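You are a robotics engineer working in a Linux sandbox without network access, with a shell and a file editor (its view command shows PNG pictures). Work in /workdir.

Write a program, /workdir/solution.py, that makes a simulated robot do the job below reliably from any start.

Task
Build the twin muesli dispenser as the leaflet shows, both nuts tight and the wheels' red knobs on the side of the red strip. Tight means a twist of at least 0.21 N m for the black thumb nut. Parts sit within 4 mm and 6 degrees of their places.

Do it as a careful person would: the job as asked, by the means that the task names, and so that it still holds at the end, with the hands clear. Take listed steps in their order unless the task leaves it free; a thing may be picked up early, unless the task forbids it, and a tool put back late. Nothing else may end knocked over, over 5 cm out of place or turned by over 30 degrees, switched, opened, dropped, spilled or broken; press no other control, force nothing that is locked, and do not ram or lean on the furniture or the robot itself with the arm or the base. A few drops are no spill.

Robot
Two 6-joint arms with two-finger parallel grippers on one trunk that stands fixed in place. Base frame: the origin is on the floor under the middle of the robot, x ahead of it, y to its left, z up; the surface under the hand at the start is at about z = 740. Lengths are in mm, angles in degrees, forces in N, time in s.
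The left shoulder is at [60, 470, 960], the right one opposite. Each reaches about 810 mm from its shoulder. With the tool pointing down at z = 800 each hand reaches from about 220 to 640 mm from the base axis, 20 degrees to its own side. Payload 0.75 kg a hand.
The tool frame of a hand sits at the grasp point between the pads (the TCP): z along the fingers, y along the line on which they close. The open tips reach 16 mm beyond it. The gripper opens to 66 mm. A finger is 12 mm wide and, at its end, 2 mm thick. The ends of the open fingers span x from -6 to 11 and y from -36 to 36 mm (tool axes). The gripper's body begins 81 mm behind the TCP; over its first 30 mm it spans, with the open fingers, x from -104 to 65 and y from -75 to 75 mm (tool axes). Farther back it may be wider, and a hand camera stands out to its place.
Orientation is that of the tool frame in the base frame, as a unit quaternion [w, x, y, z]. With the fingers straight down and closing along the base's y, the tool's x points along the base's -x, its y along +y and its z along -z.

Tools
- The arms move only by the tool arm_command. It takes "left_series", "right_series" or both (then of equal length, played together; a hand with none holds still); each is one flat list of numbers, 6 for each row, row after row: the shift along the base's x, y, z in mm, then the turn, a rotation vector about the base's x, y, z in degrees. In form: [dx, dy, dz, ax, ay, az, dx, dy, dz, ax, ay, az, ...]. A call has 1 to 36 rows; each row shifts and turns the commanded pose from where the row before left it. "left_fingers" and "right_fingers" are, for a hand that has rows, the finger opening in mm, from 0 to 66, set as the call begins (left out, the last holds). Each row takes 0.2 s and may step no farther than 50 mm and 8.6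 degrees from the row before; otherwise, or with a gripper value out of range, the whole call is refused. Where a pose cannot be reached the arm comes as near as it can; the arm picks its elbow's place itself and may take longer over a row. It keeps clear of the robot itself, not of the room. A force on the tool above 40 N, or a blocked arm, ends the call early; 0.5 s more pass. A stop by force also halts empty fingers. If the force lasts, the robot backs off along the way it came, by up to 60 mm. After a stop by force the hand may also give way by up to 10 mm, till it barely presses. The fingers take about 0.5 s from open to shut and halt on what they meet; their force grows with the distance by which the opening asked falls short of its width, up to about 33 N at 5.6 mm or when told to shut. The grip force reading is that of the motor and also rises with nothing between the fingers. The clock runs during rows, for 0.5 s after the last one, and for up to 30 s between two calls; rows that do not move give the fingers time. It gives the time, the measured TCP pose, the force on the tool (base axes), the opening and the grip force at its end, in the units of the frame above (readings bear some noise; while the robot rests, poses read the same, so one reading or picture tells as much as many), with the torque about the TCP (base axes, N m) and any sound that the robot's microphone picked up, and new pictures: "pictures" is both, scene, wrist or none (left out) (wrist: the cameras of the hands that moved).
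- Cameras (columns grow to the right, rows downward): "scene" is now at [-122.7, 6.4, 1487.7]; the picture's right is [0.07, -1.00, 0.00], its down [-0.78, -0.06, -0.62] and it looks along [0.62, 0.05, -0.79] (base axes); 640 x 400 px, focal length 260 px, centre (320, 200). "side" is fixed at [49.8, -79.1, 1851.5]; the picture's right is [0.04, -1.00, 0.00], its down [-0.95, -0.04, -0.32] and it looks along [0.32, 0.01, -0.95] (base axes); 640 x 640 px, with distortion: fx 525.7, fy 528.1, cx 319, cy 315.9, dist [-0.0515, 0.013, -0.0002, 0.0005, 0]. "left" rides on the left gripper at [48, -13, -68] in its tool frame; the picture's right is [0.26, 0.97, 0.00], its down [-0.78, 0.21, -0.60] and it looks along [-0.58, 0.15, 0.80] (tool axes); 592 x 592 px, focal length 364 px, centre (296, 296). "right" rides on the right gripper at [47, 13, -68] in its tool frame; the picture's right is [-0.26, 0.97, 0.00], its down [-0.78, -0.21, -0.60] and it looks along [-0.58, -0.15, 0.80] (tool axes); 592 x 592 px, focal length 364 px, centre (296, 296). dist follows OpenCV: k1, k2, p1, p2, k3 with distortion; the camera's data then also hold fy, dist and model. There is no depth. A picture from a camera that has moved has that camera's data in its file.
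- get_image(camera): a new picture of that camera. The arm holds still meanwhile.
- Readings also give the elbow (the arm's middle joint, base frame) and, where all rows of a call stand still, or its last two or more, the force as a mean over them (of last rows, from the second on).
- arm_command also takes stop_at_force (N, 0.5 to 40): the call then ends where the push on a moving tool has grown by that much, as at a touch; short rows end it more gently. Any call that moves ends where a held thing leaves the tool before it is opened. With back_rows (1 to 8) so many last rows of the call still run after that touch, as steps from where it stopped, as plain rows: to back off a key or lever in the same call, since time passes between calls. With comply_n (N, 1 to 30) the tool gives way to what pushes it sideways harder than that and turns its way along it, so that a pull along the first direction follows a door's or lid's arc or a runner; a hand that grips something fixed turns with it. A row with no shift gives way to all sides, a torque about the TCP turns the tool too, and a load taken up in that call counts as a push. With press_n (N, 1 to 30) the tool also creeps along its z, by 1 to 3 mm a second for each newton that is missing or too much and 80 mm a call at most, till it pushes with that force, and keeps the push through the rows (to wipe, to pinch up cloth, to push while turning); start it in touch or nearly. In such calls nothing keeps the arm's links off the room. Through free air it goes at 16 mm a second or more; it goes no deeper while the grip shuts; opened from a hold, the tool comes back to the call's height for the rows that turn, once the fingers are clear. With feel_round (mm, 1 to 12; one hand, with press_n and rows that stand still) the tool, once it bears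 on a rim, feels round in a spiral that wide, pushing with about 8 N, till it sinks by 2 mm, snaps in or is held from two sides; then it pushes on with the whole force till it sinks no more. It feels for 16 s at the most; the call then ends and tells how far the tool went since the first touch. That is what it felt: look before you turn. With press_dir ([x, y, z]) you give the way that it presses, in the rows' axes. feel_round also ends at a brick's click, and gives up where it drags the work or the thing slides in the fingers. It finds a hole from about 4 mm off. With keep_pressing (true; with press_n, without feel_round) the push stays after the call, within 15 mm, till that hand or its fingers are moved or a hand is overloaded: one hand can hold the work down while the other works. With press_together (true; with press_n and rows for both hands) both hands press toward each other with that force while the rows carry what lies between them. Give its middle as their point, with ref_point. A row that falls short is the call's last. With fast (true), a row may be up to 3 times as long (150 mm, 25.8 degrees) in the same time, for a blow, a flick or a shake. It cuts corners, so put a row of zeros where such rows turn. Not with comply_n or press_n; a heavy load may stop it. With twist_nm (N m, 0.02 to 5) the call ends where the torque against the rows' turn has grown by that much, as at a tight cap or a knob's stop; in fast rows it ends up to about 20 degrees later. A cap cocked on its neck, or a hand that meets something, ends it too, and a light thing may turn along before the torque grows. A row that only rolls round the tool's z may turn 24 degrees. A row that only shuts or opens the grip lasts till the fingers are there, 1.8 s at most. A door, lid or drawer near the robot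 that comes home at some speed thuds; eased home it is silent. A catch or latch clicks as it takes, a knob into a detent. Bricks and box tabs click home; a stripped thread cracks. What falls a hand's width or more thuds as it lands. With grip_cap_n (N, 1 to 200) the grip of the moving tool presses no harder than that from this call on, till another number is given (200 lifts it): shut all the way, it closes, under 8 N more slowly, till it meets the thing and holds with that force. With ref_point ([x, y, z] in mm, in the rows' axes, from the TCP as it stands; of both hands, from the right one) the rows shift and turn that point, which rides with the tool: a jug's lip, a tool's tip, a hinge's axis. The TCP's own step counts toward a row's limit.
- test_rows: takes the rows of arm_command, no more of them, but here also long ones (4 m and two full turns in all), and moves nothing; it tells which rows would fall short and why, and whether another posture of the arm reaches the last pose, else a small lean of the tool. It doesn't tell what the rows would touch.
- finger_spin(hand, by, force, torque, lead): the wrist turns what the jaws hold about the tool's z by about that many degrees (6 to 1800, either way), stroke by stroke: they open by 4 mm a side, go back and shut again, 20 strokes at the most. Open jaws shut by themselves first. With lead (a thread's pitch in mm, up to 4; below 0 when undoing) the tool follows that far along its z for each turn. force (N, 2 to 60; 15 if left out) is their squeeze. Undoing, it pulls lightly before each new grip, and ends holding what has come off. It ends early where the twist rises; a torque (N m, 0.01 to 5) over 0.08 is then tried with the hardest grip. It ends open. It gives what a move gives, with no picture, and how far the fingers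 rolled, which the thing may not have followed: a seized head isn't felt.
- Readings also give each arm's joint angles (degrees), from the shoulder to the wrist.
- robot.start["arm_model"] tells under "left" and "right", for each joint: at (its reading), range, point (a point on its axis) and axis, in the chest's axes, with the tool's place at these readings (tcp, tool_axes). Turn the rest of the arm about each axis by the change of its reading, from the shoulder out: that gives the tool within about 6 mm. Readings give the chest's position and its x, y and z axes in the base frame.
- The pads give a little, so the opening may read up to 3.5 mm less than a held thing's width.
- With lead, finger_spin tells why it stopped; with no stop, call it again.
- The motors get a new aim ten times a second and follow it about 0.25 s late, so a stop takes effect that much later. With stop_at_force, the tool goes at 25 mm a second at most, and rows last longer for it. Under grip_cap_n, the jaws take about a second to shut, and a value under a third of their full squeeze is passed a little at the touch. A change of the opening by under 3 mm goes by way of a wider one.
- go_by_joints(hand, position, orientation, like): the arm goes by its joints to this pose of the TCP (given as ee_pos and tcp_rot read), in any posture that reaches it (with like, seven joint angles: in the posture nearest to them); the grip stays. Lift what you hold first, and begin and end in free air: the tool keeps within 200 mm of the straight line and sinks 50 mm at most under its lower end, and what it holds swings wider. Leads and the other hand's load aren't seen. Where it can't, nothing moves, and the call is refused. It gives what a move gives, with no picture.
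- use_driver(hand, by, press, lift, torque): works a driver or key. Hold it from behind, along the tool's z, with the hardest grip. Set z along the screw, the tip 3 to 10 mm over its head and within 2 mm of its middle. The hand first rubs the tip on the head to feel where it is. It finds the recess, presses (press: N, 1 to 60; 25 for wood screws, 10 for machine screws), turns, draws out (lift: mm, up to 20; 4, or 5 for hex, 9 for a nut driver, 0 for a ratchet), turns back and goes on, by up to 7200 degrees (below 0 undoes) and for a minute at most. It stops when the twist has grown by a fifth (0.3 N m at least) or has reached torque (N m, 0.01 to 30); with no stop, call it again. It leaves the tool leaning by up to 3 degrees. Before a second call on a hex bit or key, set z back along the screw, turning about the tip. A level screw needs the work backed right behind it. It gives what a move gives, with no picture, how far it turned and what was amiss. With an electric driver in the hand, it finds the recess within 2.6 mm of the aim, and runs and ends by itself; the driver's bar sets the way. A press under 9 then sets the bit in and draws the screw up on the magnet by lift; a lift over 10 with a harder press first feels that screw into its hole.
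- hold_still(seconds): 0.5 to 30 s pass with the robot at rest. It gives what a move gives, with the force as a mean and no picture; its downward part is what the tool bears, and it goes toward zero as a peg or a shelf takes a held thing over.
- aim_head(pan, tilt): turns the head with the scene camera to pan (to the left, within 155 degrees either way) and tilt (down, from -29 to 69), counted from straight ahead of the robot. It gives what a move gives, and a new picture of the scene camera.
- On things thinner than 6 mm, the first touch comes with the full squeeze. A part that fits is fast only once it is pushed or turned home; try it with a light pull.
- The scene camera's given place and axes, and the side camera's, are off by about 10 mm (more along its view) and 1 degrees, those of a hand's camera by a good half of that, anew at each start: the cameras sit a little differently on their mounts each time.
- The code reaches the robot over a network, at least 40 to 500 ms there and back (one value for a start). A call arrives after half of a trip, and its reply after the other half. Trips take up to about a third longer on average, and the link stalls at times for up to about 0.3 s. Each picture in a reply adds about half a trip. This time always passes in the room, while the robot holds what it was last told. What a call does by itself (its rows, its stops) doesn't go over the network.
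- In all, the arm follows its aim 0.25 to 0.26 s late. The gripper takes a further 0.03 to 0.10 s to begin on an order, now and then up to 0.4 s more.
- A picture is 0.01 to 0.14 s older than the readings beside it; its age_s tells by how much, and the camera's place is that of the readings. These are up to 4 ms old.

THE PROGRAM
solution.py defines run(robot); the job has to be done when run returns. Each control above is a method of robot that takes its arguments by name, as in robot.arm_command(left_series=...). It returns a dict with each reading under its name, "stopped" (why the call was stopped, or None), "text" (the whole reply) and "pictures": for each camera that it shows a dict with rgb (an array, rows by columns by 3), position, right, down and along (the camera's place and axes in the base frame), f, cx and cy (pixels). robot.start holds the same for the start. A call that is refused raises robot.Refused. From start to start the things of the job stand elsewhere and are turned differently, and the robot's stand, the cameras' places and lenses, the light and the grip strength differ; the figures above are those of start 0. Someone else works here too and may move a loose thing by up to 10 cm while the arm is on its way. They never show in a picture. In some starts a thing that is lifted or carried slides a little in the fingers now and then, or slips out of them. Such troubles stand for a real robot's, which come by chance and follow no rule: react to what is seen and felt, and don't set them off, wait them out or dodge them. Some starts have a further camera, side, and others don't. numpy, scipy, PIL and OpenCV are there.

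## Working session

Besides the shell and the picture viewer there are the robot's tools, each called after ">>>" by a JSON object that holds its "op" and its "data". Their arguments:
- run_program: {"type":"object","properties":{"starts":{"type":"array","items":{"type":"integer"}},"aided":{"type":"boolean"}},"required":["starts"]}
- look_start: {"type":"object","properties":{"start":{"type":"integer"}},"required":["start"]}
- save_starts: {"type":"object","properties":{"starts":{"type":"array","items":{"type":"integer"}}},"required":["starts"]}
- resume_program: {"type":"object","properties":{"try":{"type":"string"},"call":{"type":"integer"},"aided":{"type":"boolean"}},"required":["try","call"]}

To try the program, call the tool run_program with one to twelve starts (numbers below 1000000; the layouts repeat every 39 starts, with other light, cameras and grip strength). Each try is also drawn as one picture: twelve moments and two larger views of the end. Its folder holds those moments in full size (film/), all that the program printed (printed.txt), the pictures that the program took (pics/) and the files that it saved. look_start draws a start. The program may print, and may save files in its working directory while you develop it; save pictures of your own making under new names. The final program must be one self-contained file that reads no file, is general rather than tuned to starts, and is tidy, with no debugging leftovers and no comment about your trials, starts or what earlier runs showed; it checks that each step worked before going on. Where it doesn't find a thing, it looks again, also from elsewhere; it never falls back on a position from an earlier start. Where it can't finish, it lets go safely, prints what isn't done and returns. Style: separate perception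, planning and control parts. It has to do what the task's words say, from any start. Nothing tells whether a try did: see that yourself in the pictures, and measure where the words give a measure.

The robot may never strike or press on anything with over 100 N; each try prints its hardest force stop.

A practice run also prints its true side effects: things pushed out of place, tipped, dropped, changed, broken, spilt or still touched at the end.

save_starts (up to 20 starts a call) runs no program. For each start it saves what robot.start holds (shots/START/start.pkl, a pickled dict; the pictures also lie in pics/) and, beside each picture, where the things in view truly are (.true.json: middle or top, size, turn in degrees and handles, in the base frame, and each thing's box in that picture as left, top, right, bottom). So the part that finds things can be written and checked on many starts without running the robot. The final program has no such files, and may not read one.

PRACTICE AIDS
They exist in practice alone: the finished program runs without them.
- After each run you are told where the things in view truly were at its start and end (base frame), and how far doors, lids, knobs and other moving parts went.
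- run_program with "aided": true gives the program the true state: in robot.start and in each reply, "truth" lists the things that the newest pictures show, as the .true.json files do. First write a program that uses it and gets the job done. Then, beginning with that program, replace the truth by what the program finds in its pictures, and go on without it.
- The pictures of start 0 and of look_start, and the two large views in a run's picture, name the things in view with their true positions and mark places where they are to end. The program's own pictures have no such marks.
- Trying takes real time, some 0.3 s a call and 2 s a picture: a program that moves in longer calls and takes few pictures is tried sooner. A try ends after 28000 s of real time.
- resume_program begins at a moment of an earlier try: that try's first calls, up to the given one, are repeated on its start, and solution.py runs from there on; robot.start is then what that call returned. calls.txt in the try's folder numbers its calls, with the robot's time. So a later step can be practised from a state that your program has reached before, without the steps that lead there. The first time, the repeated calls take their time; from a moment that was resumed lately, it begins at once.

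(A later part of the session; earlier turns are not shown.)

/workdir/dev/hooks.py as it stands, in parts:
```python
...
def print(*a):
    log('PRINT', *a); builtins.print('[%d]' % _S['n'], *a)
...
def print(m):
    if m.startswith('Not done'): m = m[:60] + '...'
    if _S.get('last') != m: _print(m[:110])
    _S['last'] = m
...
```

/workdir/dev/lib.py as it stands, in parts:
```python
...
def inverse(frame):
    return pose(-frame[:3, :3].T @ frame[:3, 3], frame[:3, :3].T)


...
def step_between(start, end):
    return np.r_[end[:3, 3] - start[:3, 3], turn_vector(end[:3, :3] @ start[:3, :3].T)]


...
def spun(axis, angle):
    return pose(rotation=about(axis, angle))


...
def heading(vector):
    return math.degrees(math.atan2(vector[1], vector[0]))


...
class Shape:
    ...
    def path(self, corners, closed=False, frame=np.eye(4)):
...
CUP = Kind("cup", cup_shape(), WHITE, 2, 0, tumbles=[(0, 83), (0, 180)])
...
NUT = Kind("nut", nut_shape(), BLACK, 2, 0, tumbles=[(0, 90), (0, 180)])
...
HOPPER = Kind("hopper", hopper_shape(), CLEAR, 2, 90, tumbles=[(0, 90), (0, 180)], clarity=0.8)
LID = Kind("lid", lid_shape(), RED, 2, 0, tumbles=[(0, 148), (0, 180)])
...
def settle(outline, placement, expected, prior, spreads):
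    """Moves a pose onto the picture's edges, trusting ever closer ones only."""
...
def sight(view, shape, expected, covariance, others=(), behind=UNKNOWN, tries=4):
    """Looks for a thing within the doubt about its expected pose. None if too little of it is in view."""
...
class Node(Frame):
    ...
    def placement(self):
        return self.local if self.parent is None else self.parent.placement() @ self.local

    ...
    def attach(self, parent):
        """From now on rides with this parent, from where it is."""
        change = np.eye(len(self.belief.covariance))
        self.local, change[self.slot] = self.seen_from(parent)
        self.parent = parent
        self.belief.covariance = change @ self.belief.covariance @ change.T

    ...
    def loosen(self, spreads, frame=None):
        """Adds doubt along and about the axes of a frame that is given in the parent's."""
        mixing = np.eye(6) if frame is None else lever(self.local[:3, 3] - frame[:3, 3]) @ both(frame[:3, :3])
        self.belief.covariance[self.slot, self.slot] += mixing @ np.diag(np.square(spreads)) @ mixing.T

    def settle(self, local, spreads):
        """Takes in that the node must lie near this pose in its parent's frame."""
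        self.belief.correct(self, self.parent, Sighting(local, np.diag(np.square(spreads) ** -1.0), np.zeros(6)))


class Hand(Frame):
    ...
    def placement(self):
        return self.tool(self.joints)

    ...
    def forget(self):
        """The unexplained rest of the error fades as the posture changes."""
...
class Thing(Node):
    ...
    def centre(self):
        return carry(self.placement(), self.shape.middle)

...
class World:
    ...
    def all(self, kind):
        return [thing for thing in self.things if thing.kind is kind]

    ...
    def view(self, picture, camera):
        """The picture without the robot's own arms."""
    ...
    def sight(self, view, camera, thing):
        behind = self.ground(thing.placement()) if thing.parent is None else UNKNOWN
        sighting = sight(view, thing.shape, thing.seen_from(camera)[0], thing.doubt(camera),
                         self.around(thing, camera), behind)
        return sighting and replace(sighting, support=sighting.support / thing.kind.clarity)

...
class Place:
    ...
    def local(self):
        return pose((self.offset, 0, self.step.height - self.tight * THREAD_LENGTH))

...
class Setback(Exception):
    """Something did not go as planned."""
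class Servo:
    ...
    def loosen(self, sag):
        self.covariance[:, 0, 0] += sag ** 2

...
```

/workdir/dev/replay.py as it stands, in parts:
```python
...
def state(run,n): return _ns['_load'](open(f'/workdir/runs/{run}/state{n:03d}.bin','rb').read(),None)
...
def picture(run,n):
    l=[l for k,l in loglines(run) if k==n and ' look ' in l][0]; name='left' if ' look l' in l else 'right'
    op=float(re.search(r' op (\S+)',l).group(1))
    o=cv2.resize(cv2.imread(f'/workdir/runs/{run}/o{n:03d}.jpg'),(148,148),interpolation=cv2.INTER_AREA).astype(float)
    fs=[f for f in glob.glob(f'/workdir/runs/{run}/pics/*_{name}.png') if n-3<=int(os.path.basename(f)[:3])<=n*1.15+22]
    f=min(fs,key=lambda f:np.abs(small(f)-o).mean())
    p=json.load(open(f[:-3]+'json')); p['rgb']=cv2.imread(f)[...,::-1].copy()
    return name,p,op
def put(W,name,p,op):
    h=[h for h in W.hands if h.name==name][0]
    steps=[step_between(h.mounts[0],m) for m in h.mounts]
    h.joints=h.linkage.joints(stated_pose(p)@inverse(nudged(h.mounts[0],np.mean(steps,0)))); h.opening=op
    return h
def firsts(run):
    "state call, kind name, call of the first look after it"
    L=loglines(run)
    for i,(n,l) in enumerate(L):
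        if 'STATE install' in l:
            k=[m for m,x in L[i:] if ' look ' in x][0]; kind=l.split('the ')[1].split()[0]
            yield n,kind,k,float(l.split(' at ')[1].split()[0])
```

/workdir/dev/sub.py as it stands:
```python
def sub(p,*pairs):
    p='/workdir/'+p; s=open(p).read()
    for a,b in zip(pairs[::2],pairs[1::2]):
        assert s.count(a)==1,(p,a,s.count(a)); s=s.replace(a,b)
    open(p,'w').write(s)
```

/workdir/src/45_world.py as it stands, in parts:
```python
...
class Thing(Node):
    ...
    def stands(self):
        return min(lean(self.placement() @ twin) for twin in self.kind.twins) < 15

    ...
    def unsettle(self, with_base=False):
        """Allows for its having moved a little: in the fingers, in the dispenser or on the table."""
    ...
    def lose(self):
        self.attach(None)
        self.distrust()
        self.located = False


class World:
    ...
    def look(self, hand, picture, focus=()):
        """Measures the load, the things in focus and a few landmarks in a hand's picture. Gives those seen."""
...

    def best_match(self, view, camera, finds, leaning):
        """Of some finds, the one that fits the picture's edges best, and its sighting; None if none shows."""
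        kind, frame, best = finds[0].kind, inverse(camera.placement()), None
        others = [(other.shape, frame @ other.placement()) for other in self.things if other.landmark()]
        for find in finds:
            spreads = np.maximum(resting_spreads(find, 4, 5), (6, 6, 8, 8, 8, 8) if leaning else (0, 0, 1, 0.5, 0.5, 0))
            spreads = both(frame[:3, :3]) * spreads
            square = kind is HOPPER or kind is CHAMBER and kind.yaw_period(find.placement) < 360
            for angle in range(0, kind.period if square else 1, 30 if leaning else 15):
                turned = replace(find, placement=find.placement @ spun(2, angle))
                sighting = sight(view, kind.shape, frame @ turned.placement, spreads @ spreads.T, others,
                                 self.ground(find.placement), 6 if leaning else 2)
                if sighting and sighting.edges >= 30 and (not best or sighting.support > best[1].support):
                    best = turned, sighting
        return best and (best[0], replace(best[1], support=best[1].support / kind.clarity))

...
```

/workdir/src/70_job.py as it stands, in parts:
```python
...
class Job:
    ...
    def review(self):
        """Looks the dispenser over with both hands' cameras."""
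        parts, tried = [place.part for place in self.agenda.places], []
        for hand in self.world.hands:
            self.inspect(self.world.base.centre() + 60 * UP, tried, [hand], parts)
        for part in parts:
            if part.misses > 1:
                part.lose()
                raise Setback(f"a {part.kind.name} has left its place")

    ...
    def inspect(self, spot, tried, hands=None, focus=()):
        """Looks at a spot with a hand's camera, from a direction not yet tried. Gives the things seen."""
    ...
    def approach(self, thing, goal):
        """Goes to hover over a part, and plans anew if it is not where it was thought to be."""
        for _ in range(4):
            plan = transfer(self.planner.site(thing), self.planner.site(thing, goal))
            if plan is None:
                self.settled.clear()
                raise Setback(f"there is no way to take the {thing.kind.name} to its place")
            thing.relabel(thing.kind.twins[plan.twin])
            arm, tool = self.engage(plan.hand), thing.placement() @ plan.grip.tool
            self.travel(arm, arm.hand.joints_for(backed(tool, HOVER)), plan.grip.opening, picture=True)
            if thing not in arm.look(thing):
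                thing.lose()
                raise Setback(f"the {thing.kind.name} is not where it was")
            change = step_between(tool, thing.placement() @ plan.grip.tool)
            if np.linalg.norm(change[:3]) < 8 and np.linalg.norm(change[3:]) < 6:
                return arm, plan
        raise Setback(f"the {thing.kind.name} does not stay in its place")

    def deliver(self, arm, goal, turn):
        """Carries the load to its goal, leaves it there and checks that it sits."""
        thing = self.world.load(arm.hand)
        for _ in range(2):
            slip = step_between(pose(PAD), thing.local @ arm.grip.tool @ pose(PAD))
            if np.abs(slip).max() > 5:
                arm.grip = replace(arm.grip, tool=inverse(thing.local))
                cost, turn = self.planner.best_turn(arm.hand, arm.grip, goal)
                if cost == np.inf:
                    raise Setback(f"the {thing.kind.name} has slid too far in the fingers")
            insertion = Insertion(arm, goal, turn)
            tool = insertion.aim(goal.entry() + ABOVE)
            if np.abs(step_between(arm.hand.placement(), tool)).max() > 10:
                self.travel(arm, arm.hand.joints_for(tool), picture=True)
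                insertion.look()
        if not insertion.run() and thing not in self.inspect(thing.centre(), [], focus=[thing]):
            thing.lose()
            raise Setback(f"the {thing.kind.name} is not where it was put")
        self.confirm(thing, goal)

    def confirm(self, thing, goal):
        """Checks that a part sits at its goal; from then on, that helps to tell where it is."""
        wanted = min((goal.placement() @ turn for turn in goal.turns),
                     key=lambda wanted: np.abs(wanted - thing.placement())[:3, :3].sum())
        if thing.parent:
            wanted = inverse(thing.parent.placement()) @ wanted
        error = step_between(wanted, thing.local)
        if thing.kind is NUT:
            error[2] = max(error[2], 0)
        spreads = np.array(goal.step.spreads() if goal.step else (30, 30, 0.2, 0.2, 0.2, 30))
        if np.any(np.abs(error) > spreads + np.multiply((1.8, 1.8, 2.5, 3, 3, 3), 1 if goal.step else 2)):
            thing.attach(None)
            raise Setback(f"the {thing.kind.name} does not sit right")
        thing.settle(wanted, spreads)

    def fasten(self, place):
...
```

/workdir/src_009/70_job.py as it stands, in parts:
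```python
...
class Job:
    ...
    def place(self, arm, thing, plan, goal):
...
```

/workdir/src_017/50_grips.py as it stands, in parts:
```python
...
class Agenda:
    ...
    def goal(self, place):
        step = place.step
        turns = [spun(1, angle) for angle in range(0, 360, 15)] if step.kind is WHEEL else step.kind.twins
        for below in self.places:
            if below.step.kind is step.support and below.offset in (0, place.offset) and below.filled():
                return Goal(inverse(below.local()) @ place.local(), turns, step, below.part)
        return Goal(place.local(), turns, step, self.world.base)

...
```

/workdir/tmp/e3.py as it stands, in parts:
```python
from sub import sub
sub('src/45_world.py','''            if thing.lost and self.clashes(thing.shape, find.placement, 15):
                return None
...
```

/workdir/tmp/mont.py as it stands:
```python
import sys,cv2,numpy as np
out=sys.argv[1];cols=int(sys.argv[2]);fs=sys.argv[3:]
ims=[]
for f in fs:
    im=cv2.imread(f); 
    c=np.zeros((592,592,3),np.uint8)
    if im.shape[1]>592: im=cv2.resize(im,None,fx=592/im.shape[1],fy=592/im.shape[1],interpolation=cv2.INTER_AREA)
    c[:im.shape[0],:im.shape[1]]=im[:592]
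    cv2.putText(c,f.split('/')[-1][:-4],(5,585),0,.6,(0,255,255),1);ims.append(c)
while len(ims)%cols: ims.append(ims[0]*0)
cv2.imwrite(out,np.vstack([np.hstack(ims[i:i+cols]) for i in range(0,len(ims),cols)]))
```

View /workdir/tmp/m.png

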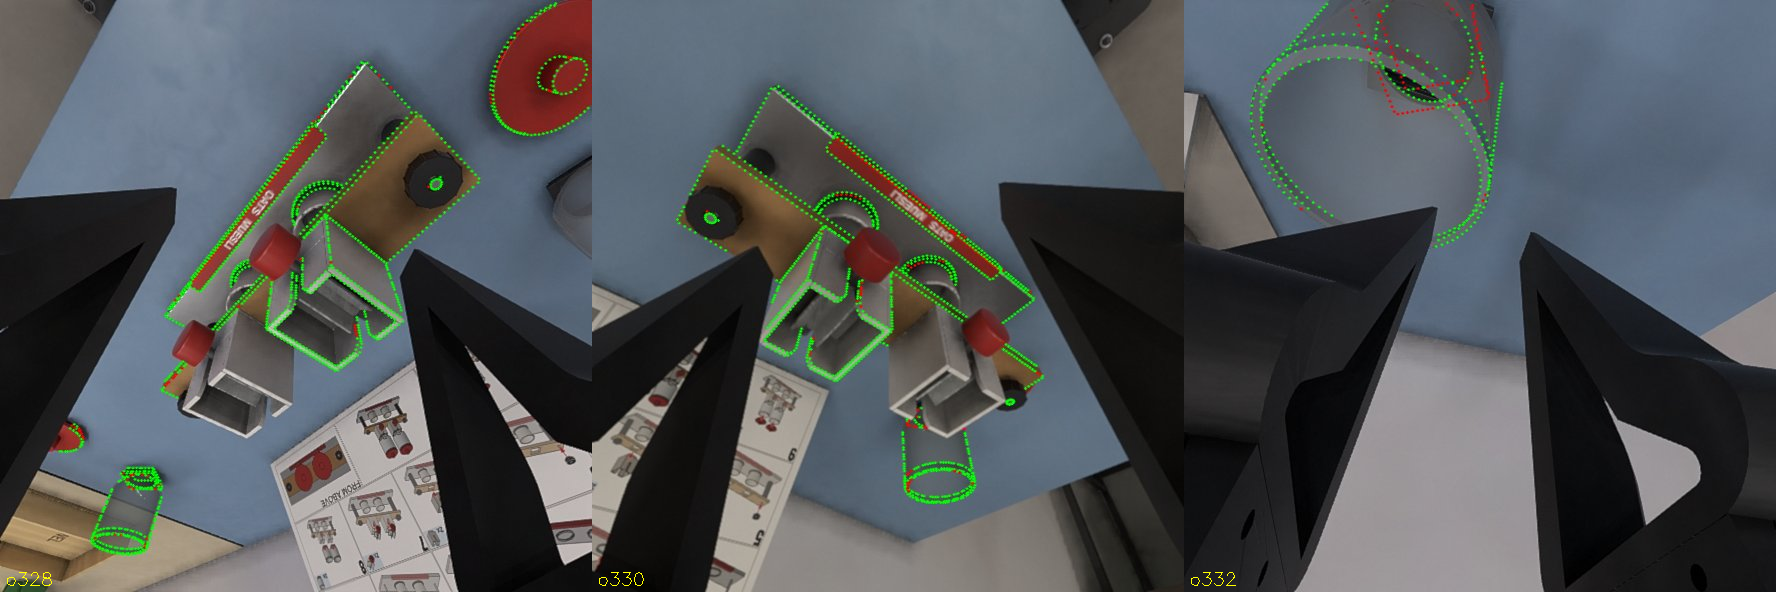

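```bash
cd /workdir/dev; export OMP_NUM_THREADS=1; grep -n "class Find" -A8 ../src/32_survey.py; cat > ../tmp/hyaw.py <<'E'
from replay import *
import time
for run in sorted(os.path.basename(d) for d in glob.glob('/workdir/runs/%s_start*'%sys.argv[1])):
    for n,kind,k,off in firsts(run):
        if kind!='hopper': continue
        J=state(run,n); W=J.world
        name,p,op=picture(run,k); h=put(W,name,p,op); h.forget(); view=W.view(p,h.camera)
        ts=[t for t in W.all(HOPPER) if t.parent is None and t.located]
        if not ts: continue
        t=min(ts,key=lambda t:np.linalg.norm(t.centre()-h.placement()[:3,3]))
        t0=time.time(); out=[]; keep=t.local.copy(); cov=W.belief.covariance.copy()
        for a in (0,15,30,45,-30,-15):
            W.belief.covariance=cov.copy(); t.local=keep@spun(2,a); t.loosen((0,0,0,0,0,5))
            s=W.sight(view,h.camera,t)
            out.append('%.2f(%3.0f)'%(s.support,heading((inverse(keep)@h.camera.placement()@s.placement)[:,0])) if s else '   -     ')
        print(run,k,' '.join(out),'%.1fs'%(time.time()-t0),flush=True)
E
(PYTHONPATH=.:$PYTHONPATH python ../tmp/hyaw.py 018 > ../tmp/a.txt & PYTHONPATH=.:$PYTHONPATH python ../tmp/hyaw.py 017 > ../tmp/b.txt; wait); cat ../tmp/a.txt ../tmp/b.txt
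```

```text
19:class Find:
20-    kind: Kind
21-    placement: np.ndarray
22-    gain: float = 0.0
23-    quality: float = 0.0
24-
25-
26-def tints_of(rgb):
27-    r, g, b = np.moveaxis(np.log(rgb + 8.0), -1, 0)
018_start39 341 0.80( -0) 0.73( 23) 0.72( 34) 0.73( 47) 0.69(-29) 0.74(-17) 1.2s
018_start39 353 0.82( -0) 0.66( 14) 0.69( 33) 0.67( 45) 0.64(-33) 0.67(-12) 1.6s
018_start40 350 0.77(  1) 0.73( 19) 0.75( 29) 0.71( 45) 0.73(-30) 0.72(-16) 1.5s
018_start40 365 0.82(  0) 0.70( 15) 0.70( 27) 0.69( 49) 0.69(-33) 0.70(-12) 1.4s
018_start43 319 0.78(  0) 0.69( 16) 0.69( 27) 0.69( 48) 0.68(-33) 0.69(-11) 1.4s
018_start43 339 0.78(  1) 0.72( 11) 0.71( 26) 0.69( 47) 0.72(-31) 0.72(-16) 1.2s
018_start44 369 0.82(  0) 0.74( 13) 0.76( 29) 0.70( 43) 0.74(-31) 0.75(-20) 1.2s
018_start44 380 0.81(  0) 0.73(  9) 0.72( 29) 0.70( 45) 0.71(-31) 0.73(-18) 1.0s
018_start45 322 0.75(  0) 0.68( 17) 0.65( 28) 0.65( 45) 0.65(-31) 0.66(-15) 1.0s
018_start45 338 0.86( -0) 0.81( 15) 0.81( 26) 0.82( 41) 0.83(-30) 0.82(-15) 1.0s
018_start48 338 0.74(  0) 0.66( 14) 0.67( 28) 0.68( 48) 0.67(-32) 0.66(-10) 1.0s
018_start48 354 0.83( -0) 0.79( 15) 0.79( 35) 0.79( 44) 0.80(-31) 0.80(-12) 1.0s
018_start49 383 0.75( -0) 0.69( 16) 0.69( 29) 0.69( 43) 0.70(-29) 0.70(-16) 1.1s
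018_start49 404 0.84(  1) 0.81( 14) 0.78( 29) 0.78( 45) 0.79(-25) 0.81(-12) 1.5s
018_start52 348 0.76( -0) 0.64( 12) 0.65( 30) 0.65( 48) 0.65(-30) 0.66(-10) 1.7s
018_start52 364 0.79(  0) 0.71( 16) 0.74( 29) 0.71( 50) 0.76(-30) 0.75(-13) 1.5s
018_start54 340 0.77( -0) 0.68( 15) 0.67( 31) 0.68( 44) 0.65(-31) 0.68(-13) 1.1s
018_start54 355 0.85( -0) 0.81( 11) 0.78( 29) 0.79( 43) 0.80(-32) 0.83(-14) 1.5s
018_start55 344 0.73(  0) 0.69( 12) 0.65( 32) 0.68( 48) 0.65(-31) 0.69( -9) 1.4s
018_start55 360 0.75(  1) 0.68(  8) 0.67( 34) 0.67( 45) 0.68(-31) 0.68(-14) 1.6s
018_start85 325 0.05( -0) 0.04( 14) 0.04( 29) 0.05( 44) 0.04(-29) 0.04(-16) 1.4s
018_start85 332 0.73( -7) 0.73( 16) 0.72( 34) 0.74( 51) 0.79(-33) 0.74(-12) 1.8s
018_start85 380 0.84( -0) 0.75( 13) 0.71( 31) 0.76( 44) 0.74(-31) 0.74(-19) 1.5s
018_start85 392 0.83( -0) 0.83( -0) 0.61( 28) 0.56( 44) 0.61(-32) 0.83( -1) 1.5s
018_start86 374 0.93(  0) 0.87( 15) 0.87( 30) 0.84( 45) 0.84(-28) 0.85(-13) 1.6s
018_start86 382 0.92(  0) 0.86( 13) 0.87( 31) 0.87( 44) 0.84(-31) 0.83(-16) 1.8s
018_start86 401 0.86(  0) 0.75( 14) 0.74( 29) 0.74( 45) 0.72(-31) 0.74(-17) 1.5sTraceback (most recent call last):
  File "/workdir/dev/../tmp/hyaw.py", line 14, in <module>
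    s=W.sight(view,h.camera,t)
  File "/workdir/dev/lib.py", line 1390, in sight
    behind = self.ground(thing.placement()) if thing.parent is None else UNKNOWN
             ~~~~~~~~~~~^^^^^^^^^^^^^^^^^^^
  File "/workdir/dev/lib.py", line 1297, in ground
    return MAT if self.inset(placement[:3, 3]) > 20 else UNKNOWN
                  ~~~~~~~~~~^^^^^^^^^^^^^^^^^^
  File "/workdir/dev/lib.py", line 1294, in inset
    return -outside(self.mat, points)
                    ^^^^^^^^
AttributeError: 'World' object has no attribute 'mat'
```

```bash
cd /workdir; grep -n "^\[\(1[2-9]\|2[0-9]\) " runs/018_start52/log.txt | cut -c1-220; echo; grep -n "^\[\(8[0-9]\|9[0-3]\) " runs/018_start44/log.txt | cut -c1-240;  python tmp/mont.py tmp/m.png 3 runs/018_start52/o018.jpg runs/018_start52/o020.jpg runs/018_start52/o022.jpg runs/018_start44/o087.jpg runs/018_start44/o088.jpg runs/018_start44/o090.jpg
```

```text
7:[12 73s]  look l bas 0.76/661/3 hop 1.00/218/0 yok 0.90/198/1 whe 0.84/131/1 whe 0.79/96/0 cup 0.75/75/0 pil 0.93/62/0 lid 0.94/38/0 nut 0.92/44/0 nut 0.92/40/0 lid 0.95/174/1 cha 0.93/294/12 cup 0.88/157/1 pil 0.91/77
8:[12 73s] PREPARE ('wheel', array([601.3, -56.2, 758.6]), array([ 340. , -275. ,  758.7])) 13s
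9:[14 102s]  look r whe 0.73/122/1 nut 0.71/50/1  F[-6. -3. -1.] op 46.0  0.6s
10:[14 102s] PICK wheel right [601.4 -56.2 758.6] lean 0 tilt 38 drop 0 q [ 36.   53.4  59.5   7.   30.4 -32.3]
11:[15 106s]  look r whe 0.72/110/1  togo[ 11.8   9.5 -23.8  -0.2   0.3  -0. ] F[ 8.  6. -2.] op 46.0  0.5s
12:[16 109s]  look r whe 0.65/99/2  togo[-0.6 -0.5 -2.4 -0.1  0.2 -0. ] F[ 6.  4. -1.] op 46.0  0.5s
13:[17 111s]  look r whe 0.63/100/1 nut 0.65/19/1  togo[ 0.   0.5  2.4  0.1 -0.2  0.2] F[ 9.  7. -2.] op 46.0  0.5s
14:[18 113s]  look r whe 0.62/97/1 nut 0.66/20/0  togo[ 0.8 -0.2  1.5 -0.2 -0.  -0.1] F[10.  8. -3.] op 46.0  0.5s
15:[20 118s]  look r nut 0.74/77/1  inhand[ 1.6 -0.   2.   0.2 -0.1  0. ] F[ 3.  1. -2.] op 29.2  1.5s
16:[20 118s] PRINT Setback: the wheel is not seen in the hand.
17:[20 118s] STATE clear_hands
18:[21 130s]  look r pil 0.71/21/0 cup 0.66/66/1 bas 0.75/24/1  off[-0.3 -1.3 18.3 -0.2 -0.2  0.2] inhand[ 1.5 -0.   2.   0.2 -0.3  0. ] F[ 1.  1. -0.] op 29.2  1.9s
19:[22 134s]  look r cup 0.61/80/2 pil 0.71/23/1  off[-0.  -0.1  5.1 -0.2  0.1  0. ] inhand[ 1.5 -0.   2.   0.2 -0.3  0. ] F[ 0.  1. -1.] op 28.6  1.6s
20:[23 138s]  look r WIDE(0.36) *whe 0.78/82/3 cup 0.63/76/1 pil 0.99/14/0  off[-0.   0.9  2.7 -1.9 -0.1  0.6] inhand[-0.7  0.2 -1.5  1.5 -0.5 -2. ] F[-0.  0. -1.] op 28.6  1.3s
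21:[23 138s]   PRESS wheel to -1.5  -> h 2.7 
22:[24 142s]  look r WIDE(0.27) *whe 0.76/85/0 cup 0.56/86/3  off[ 3.1  0.5  0.4 -0.3  3.4 -0.9] inhand[-1.   0.2 -0.9  1.7  3.4 -1.9] F[-0. -0.  3.] op 28.6  1.5s
23:[24 142s]   PRESS wheel to -3.0  -> h 0.4 
24:[26 148s]  look r whe 0.85/124/9 cup 0.72/130/0 nut 0.77/44/8 pil 0.98/48/1 yok 0.96/34/1 bas 0.75/30/0 lid 0.83/31/1 cha 0.75/16/0  togo[ 30.4  -8.9 -39.7  -5.3   1.    0.7] F[ 1. -0. -2.] op 46.4  1.3s
25:[26 148s] PLACED wheel table [ 1.3  0.1  1.  -2.6  1.1 -0.3]
26:[28 157s] GLIMPSE ['wheel [ 356. -276.  759.] 0']
27:[28 157s]   TRUE [('paddle wheel', [461.0, 186.0, 758.0], 145.0, 0), ('paddle wheel', [352.0, -278.0, 758.0], 89.0, 0)]
28:[29 162s]  look l bas 0.82/766/0 yok 0.91/234/1 hop 0.98/267/0 whe 0.81/129/1 cup 0.75/94/0 nut 0.92/49/0 pil 0.91/39/1 lid 0.55/25/0 nut 0.85/16/0  F[-3.  3. -2.] op 66.0 unsure ['wheel'] 1.5s

83:[80 367s]  look l *yok 0.90/230/0 cha 0.54/232/1 lid 0.88/86/0 bas 0.88/56/0 whe 0.78/41/1 nut 0.78/30/0  inhand[-0.1  0.   0.5  0.2  0.   0.2] F[ 1. -1. -3.] op 57.4  1.4s
84:[81 374s]  look l *yok 0.88/230/0 bas 0.78/57/1 cup 0.61/15/0 hop 1.02/225/2 pil 0.62/22/0 cha 0.72/42/0 nut 0.83/24/0  off[ 1.2  2.  47.8 -0.2 -0.3  0.2] inhand[-0.1 -0.   0.4  0.2  0.   0.2] F[-2.  2. -2.] op 57.4  0.7s
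85:[82 377s]  look l *yok 0.91/230/0 bas 0.96/33/1 hop 1.04/220/1 pil 0.92/20/0 whe 0.92/20/0 cup 0.63/35/1 nut 0.76/21/0 cha 0.77/26/0  off[-1.3  0.1 31.4  0.2  0.2 -0. ] inhand[-0.1 -0.   0.5  0.1  0.   0.2] F[-5.  4. -4.] op 57.4  0.5s
86:[83 380s]  look l *yok 0.88/231/0 bas 0.90/75/0 hop 1.02/219/0 pil 0.62/34/0 cup 0.68/26/0 cha 0.82/34/0 nut 0.78/23/0  off[ 1.  -1.9 34.9 -0.2 -0.4 -0.1] inhand[-0.1  0.   0.5  0.1 -0.   0.3] F[ 2. -2. -3.] op 57.4  0.6s
87:[84 382s]  look l *yok 0.91/231/0 bas 0.97/31/0 hop 1.03/219/0 pil 0.96/20/0 whe 0.91/19/0 cup 0.65/38/0 nut 0.74/22/0 cha 0.82/25/0  off[-1.2  1.  31.5  0.2  0.2 -0.1] inhand[-0.1  0.   0.6  0.1 -0.   0.3] F[ 2. -2. -2.] op 57.4  0.7s
88:[85 385s]  look l *yok 0.88/231/1 bas 0.90/36/1 hop 1.04/220/1 pil 0.94/21/0 cup 0.66/34/0 nut 0.76/22/0 cha 0.84/28/0  off[ 0.2  0.1 32.7  0.   0.  -0.2] inhand[-0.1  0.   0.6  0.1 -0.   0.3] F[ 2. -2. -2.] op 57.4  0.6s
89:[86 389s]  look l *yok 0.88/231/0 bas 0.87/52/1 hop 1.04/229/0 cup 0.54/43/0 whe 0.78/28/0 nut 0.80/25/0  off[-0.5  0.6 20.6  0.2  0.1  0.1] inhand[-0.1  0.   0.6  0.  -0.1  0.3] F[-1.  1. -1.] op 57.4  0.7s
90:[86 389s]   PRESS yoke to 21.2  -> h 20.6 [21.  20.2]
91:[87 392s]  look l *yok 0.86/226/0 bas 0.68/78/0 hop 1.03/233/1 lid 0.90/21/0 whe 0.85/36/0 nut 0.80/27/0  off[-0.2 -0.  15.6  0.1  0.3  0.1] inhand[-0.1  0.   0.6  0.  -0.1  0.3] F[-0.  0. -2.] op 57.4  0.7s
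92:[88 396s]  look l *yok 0.88/223/2 WIDE(0.52) bas 0.67/88/1 hop 1.03/239/1 lid 0.90/35/0 MISS:cup1 whe 0.81/56/0 nut 0.78/33/0  off[ 0.1 -3.7  1.2  0.   0.2  0.3] inhand[-0.1  0.   0.6  0.  -0.4  0.3] F[ 6. -4. -1.] op 57.4  0.8s
93:[88 396s]   PRESS yoke to 3.0  -> h 1.2 [1.3 1.2]
94:[90 401s]  look l bas 0.71/134/6 yok 0.93/248/4 hop 0.98/289/3 pil 0.88/24/0 lid 0.78/87/0 whe 0.85/71/0 nut 0.81/32/0 cha 0.77/17/1  F[ 1. -1. -1.] op 66.2  1.0s
95:[90 401s] PLACED yoke  [-0.  -2.8  0.  -0.1 -0.2  0.2]
96:[90 401s] PRINT Setback: the yoke does not sit right.
97:[90 401s] STATE clear_hands
98:[92 412s]  look l bas 0.76/466/3 yok 0.94/416/0 hop 0.95/267/0 cup 0.70/105/1 cup 0.81/74/1 lid 0.83/83/0 whe 0.85/75/0 nut 0.78/25/1  F[-2.  2. -2.] op 66.2  1.0s
```

View /workdir/tmp/m.png

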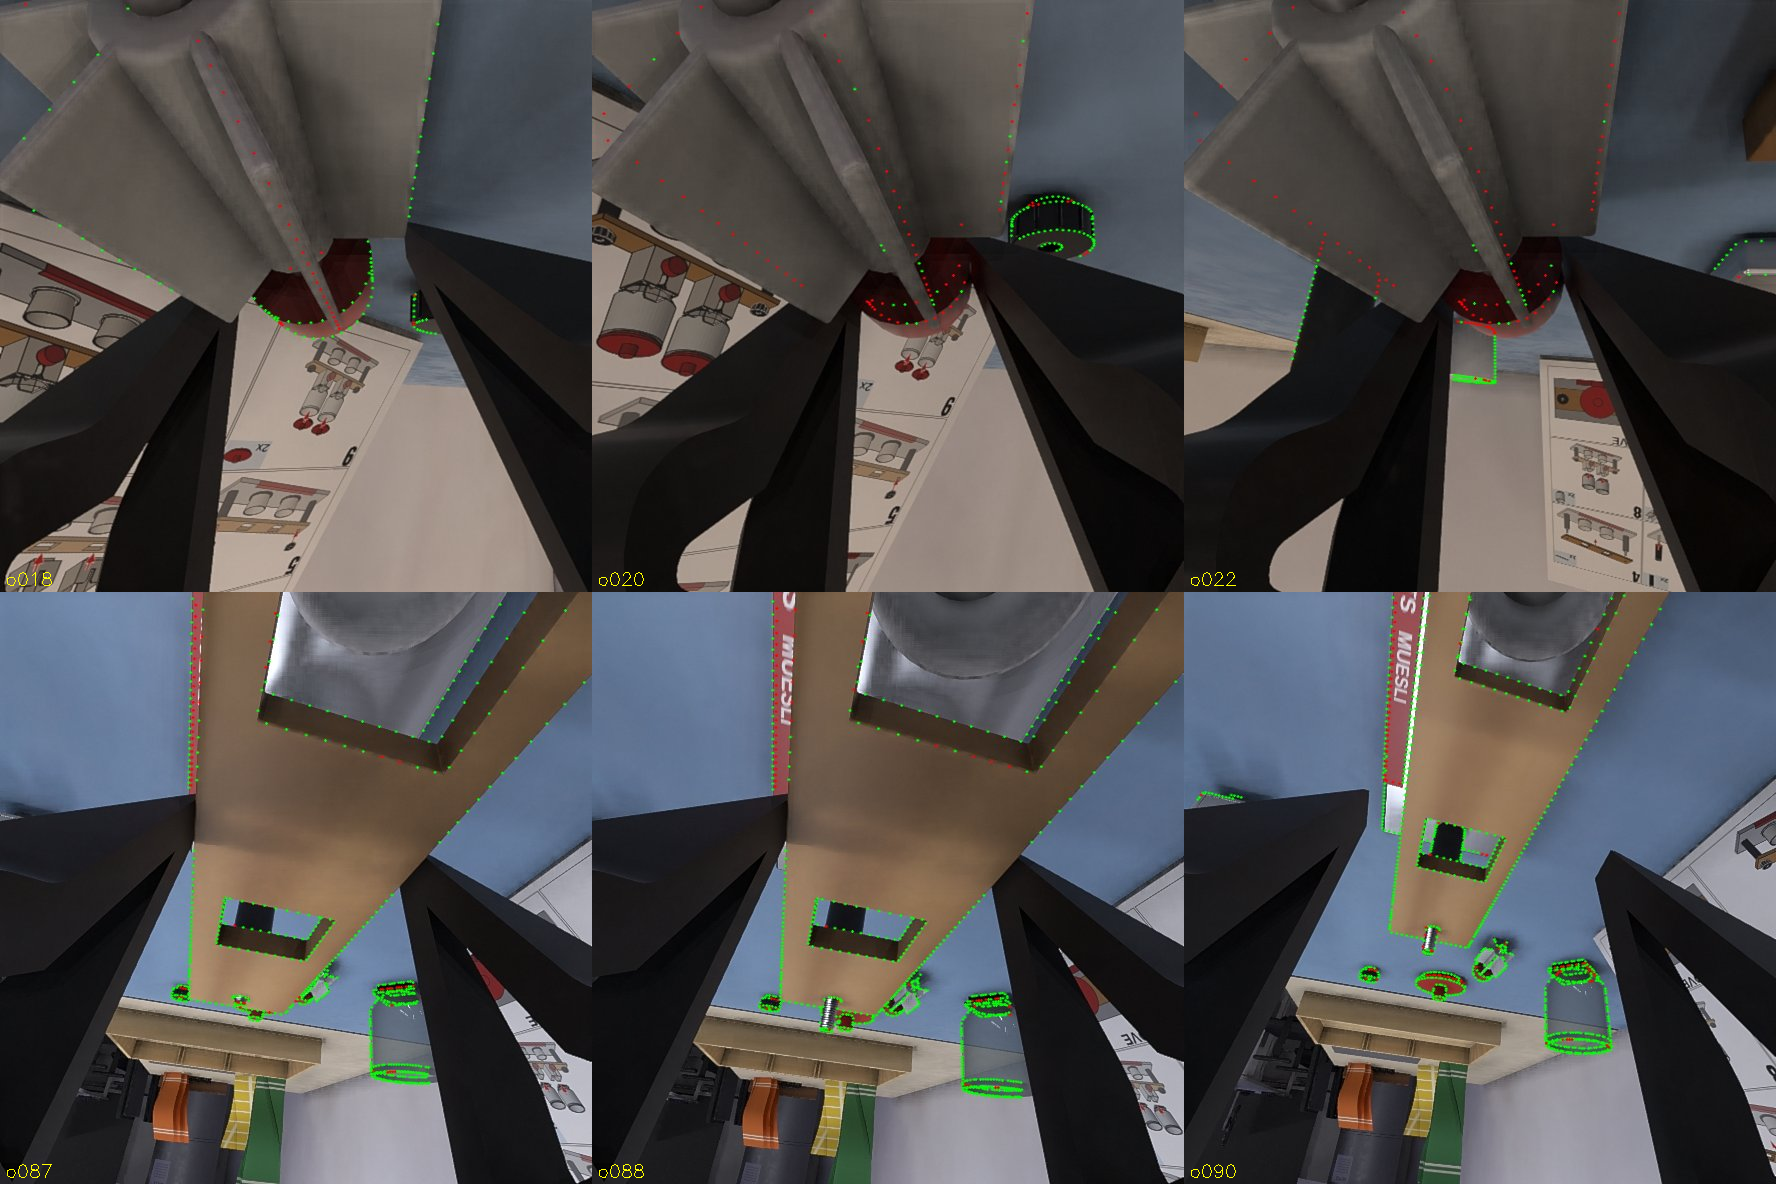

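```bash
cd /workdir; cp -r src src_018; cd dev; cat sub.py; cat > ../tmp/e1.py <<'E'
from sub import sub
sub('src/70_job.py',
'''        """Looks the dispenser over with both hands' cameras."""
        parts, tried = [place.part for place in self.agenda.places], []
        for hand in self.world.hands:
''','''        """Looks the dispenser over with both hands' cameras, for the parts that no other one keeps in place."""
        parts, tried = [thing for kind in (CUP, HOPPER, LID) for thing in self.world.all(kind)], []
        for part in parts:
            part.misses = 0
        for hand in self.world.hands:
''',
'''            if thing not in arm.look(thing):
                thing.lose()
                raise Setback(f"the {thing.kind.name} is not where it was")
''','''            if thing.kind is HOPPER and thing.stands():
                self.world.reorient(thing, arm.hand.camera, arm.picture)
            if thing not in arm.look(thing):
                thing.lose()
                raise Setback(f"the {thing.kind.name} is not where it was")
''',
'''        if not insertion.run() and thing not in self.inspect(thing.centre(), [], focus=[thing]):
            thing.lose()
            raise Setback(f"the {thing.kind.name} is not where it was put")
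        self.confirm(thing, goal)

    def confirm(self, thing, goal):
        """Checks that a part sits at its goal; from then on, that helps to tell where it is."""
        wanted = min((goal.placement() @ turn for turn in goal.turns),
                     key=lambda wanted: np.abs(wanted - thing.placement())[:3, :3].sum())
        if thing.parent:
            wanted = inverse(thing.parent.placement()) @ wanted
        error = step_between(wanted, thing.local)
        if thing.kind is NUT:
            error[2] = max(error[2], 0)
        spreads = np.array(goal.step.spreads() if goal.step else (30, 30, 0.2, 0.2, 0.2, 30))
        if np.any(np.abs(error) > spreads + np.multiply((1.8, 1.8, 2.5, 3, 3, 3), 1 if goal.step else 2)):
            thing.attach(None)
            raise Setback(f"the {thing.kind.name} does not sit right")
        thing.settle(wanted, spreads)
''','''        seen = insertion.run()
        if not seen or not goal.reached_by(thing):
            thing.unsettle(with_base=True)
            if thing not in self.inspect(thing.centre(), [], focus=[thing]) and not seen:
                thing.lose()
                raise Setback(f"the {thing.kind.name} is not where it was put")
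        self.confirm(thing, goal)

    def confirm(self, thing, goal):
        """Checks that a part sits at its goal; from then on, that helps to tell where it is."""
        if not goal.reached_by(thing):
            thing.attach(None)
            raise Setback(f"the {thing.kind.name} does not sit right")
        thing.settle(goal.nearest_to(thing), goal.spreads())
''')
sub('src/45_world.py',
'''    def best_match(self''','''    def reorient(self, hopper, camera, picture):
        """Takes the turn that fits a standing hopper best, as its square collar may have been hidden so far."""
        view, start, merits = self.view(picture, camera), hopper.local, {}
        hopper.loosen((0, 0, 0, 0, 0, 5))
        for angle in range(-30, 60, 15):
            hopper.local = start @ spun(2, angle)
            sighting = self.sight(view, camera, hopper)
            merits[angle] = (sighting.support if sighting else 0) + (0.025 if angle == 0 else 0)
        hopper.local = start @ spun(2, max(merits, key=merits.get))

    def best_match(self''')
E
PYTHONPATH=.:$PYTHONPATH python ../tmp/e1.py; cat ../src/50_grips.py
```

```text
def sub(p,*pairs):
    p='/workdir/'+p; s=open(p).read()
    for a,b in zip(pairs[::2],pairs[1::2]):
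        assert s.count(a)==1,(p,a,s.count(a)); s=s.replace(a,b)
    open(p,'w').write(s)
# ---------------------------------------------------------------------------
# Planning: the leaflet's steps, and the ways to hold each part
# ---------------------------------------------------------------------------

NUT_SEAT, THREAD_PITCH, THREAD_LENGTH = 103.8, 1.25, 7.5


@dataclass(eq=False)
class Step:
    """A step of the leaflet: a kind of part, what it sits on, and its places along and above the base.

    The gates are the heights over its place at which the part may catch, at its guiding points.
    """
    kind: Kind
    support: Kind
    offsets: tuple
    height: float
    gates: list
    play: float
    guides: list

    def spreads(self):
        """How far a seated part may be shifted and turned from its place, along the base's axes."""
        if self.kind is WHEEL:
            return 0.8, 1.8, 0.4, 0.5, 60, 1.5
        if self.kind is NUT:
            return 0.3, 0.3, 3.0, 2.0, 2.0, 60
        return self.play, self.play, 0.3, 0.4, 0.4, 2.5 if self.kind.period else 60


STEPS = [
    Step(CUP, BASE, pair(50), 13.8, [5.1], 1.5, [(0, 0, 0)]),
    Step(PILLAR, BASE, pair(135), 13.8, [108.2], 0.5, [(0, 0, 0), (0, 0, 40)]),
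    Step(YOKE, BASE, (0,), 93.8, [28.2, 10.0], 0.7, [(-135, 0, 0), (135, 0, 0)]),
    Step(NUT, BASE, pair(135), NUT_SEAT + THREAD_LENGTH, [18.2 - THREAD_LENGTH], 0.3, [(0, 0, 0), (0, 0, 15)]),
    Step(CHAMBER, YOKE, pair(50), 91.5, [12.3], 1.3, [(-17, -17, 0), (17, 17, 0)]),
    Step(WHEEL, CHAMBER, pair(50), 131.3, [55.2], 1.5, [(0, -26, 0), (0, 26, 0)]),
    Step(HOPPER, CHAMBER, pair(50), 157.4, [8.1], 1.3, [(-23, -23, 0), (23, 23, 0)]),
    Step(LID, HOPPER, pair(50), 257.3, [8.1], 3.0, [(0, 0, 0)]),
]


@dataclass(eq=False)
class Goal:
    """Where a part is to go, after any of some turns: a pose on its support, or on the table if it has none."""
    local: np.ndarray
    turns: list
    step: Step = None
    support: Thing = None

    def placement(self):
        return self.local if self.support is None else self.support.placement() @ self.local

    def entry(self):
        return self.step.gates[0] if self.step else 0.0


@dataclass(eq=False)
class Place:
    """A place in the dispenser, and the part that was put there."""
    step: Step
    offset: float
    part: Thing = None
    tight: bool = False

    def __str__(self):
        return f"the {self.step.kind.name} at {self.offset:+} mm along the base"

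    def local(self):
        return pose((self.offset, 0, self.step.height - self.tight * THREAD_LENGTH))

    def filled(self):
        return self.part is not None and isinstance(self.part.parent, Thing)

    def done(self):
        return self.filled() and (self.tight or self.step.kind is not NUT)


class Agenda:
    """The dispenser's places in the leaflet's order."""

    def __init__(self, world):
        self.world = world
        self.places = [Place(step, offset) for step in STEPS for offset in step.offsets]

    def undone(self):
        return [place for place in self.places if not place.done()]

    def fill(self, place, part):
        for other in self.places:
            if other.part is part:
                other.part, other.tight = None, False
        place.part, place.tight = part, False

    def goal(self, place):
        step = place.step
        turns = [spun(1, angle) for angle in range(0, 360, 15)] if step.kind is WHEEL else step.kind.twins
        for below in self.places:
            if below.step.kind is step.support and below.offset in (0, place.offset) and below.filled():
                return Goal(inverse(below.local()) @ place.local(), turns, step, below.part)
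        return Goal(place.local(), turns, step, self.world.base)

    def part_for(self, place, taken=()):
        """The loose part that was meant for a place, else the one that lies farthest towards its side."""
        base = inverse(self.world.base.placement())
        loose = [thing for thing in self.world.all(place.step.kind)
                 if thing.located and thing.parent is None and thing not in taken]
        if place.part in loose:
            return place.part
        return max(loose, key=lambda thing: place.offset * carry(base, thing.centre())[0], default=None)


DOWN = np.diag([-1.0, 1.0, -1.0])
FROM_ABOVE = (0, 10, 20, 30, 35, 40, 45, 50, 60, -10, -20, -30, -40, -50)
FROM_BELOW = (-60, 70, -70, 90, -90, 110, -110, 125, -125, 135, -135, 150, -150, 180)
ALL_ROUND = FROM_ABOVE + FROM_BELOW


@dataclass(eq=False)
class Grip:
    """The tool's pose in a part's frame, the part's width there and the opening that passes over it.

    With a drop, the part is let go so far above its place, and slides down the rest of the way.
    A skew grip turns the part as the fingers close; the swing is that motion, in the part's frame.
    """
    tool: np.ndarray
    width: float
    opening: float
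    cost: float
    drop: float
    swing: np.ndarray

    def passes(self, shape):
        """Whether the open hand is clear of the part."""
        part = shape, np.eye(4)
        return (gap_between((jaws_shape(self.opening), self.tool), part, 1) >= 1
                and gap_between((gripper_shape(1), self.tool), part, 4) >= 4)


def grips(point, yaws, width, opening, cost=0.0, tilts=FROM_ABOVE, best_tilt=10, drop=0.0, skew=0.0,
          frame=np.eye(4), pad=PAD):
    """Grips with the pads at this point, tilted about the line on which they close."""
    swing = pose(point, about(2, skew)) @ pose(np.negative(point))
    return [Grip(frame @ pose(point, about(2, yaw + skew) @ about(1, -tilt) @ DOWN) @ pose(-pad), width, opening,
                 cost + min(((tilt - best_tilt) / (40 if tilt > best_tilt else 25)) ** 2, 6), drop, swing)
            for yaw in yaws for tilt in tilts]


GRIPS = {
    CUP: grips((0, 0, 28), [0], 52.5, 66, tilts=ALL_ROUND),
    PILLAR: grips((0, 0, 64), [0], 23.6, 44, tilts=ALL_ROUND),
    YOKE: [grip for x in range(-60, 61, 20) for grip in grips((x, 0, 8.5), [0], 57.6, 66, abs(x) / 10)]
    + grips((0, 0, 8.5), [90], 62.6, 66, 8),
    NUT: grips((0, 0, 11.5), [0], 29.4, 48, best_tilt=0) + grips((0, 0, 8.5), [0], 29.4, 48, 2, FROM_BELOW),
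    CHAMBER: grips((0, 0, 58), [90], 55.8, 66, 0, ALL_ROUND) + grips((-16, 0, 58), [0], 55.8, 66, 2.5, ALL_ROUND)
    + [grip for skew in (0, 15, -15, 30, -30)
       for grip in grips((26.2, 0, 67), pair(90), 3.3, 30, 12 + abs(skew) / 10, (0, 30, 40, 50), skew=skew)],
    WHEEL: [grip for roll in range(0, 60, 15) for drop in (0, 15)
            for grip in grips((0, -46, 0), pair(90), 29.0, 46, drop / 5, drop=drop, frame=spun(1, roll))]
    + [grip for y in (-10, 12) for grip in grips((0, y, 0), pair(90), 42.0, 58, 8)],
    HOPPER: [grip for angle in range(0, 90, 15)
             for grip in grips((0, 39.5, 97), (0, 180), 4.2, 26, frame=spun(2, angle))]
    + grips((0, 0, 7), [0], 56, 66, 6, FROM_BELOW),
    LID: grips((0, 0, 22), [0], 20.8, 42),
}
TWISTING_GRIPS = grips((0, 0, 10.5), [0], 29.4, 46, tilts=(0, 8, -8, 16, -16, 24, -24, 32, 40), best_tilt=0,
                       pad=PAD - (2.5, 0, 0))


@functools.cache
def grips_for(kind):
    return [grip for grip in GRIPS[kind] if grip.passes(kind.shape)]
```

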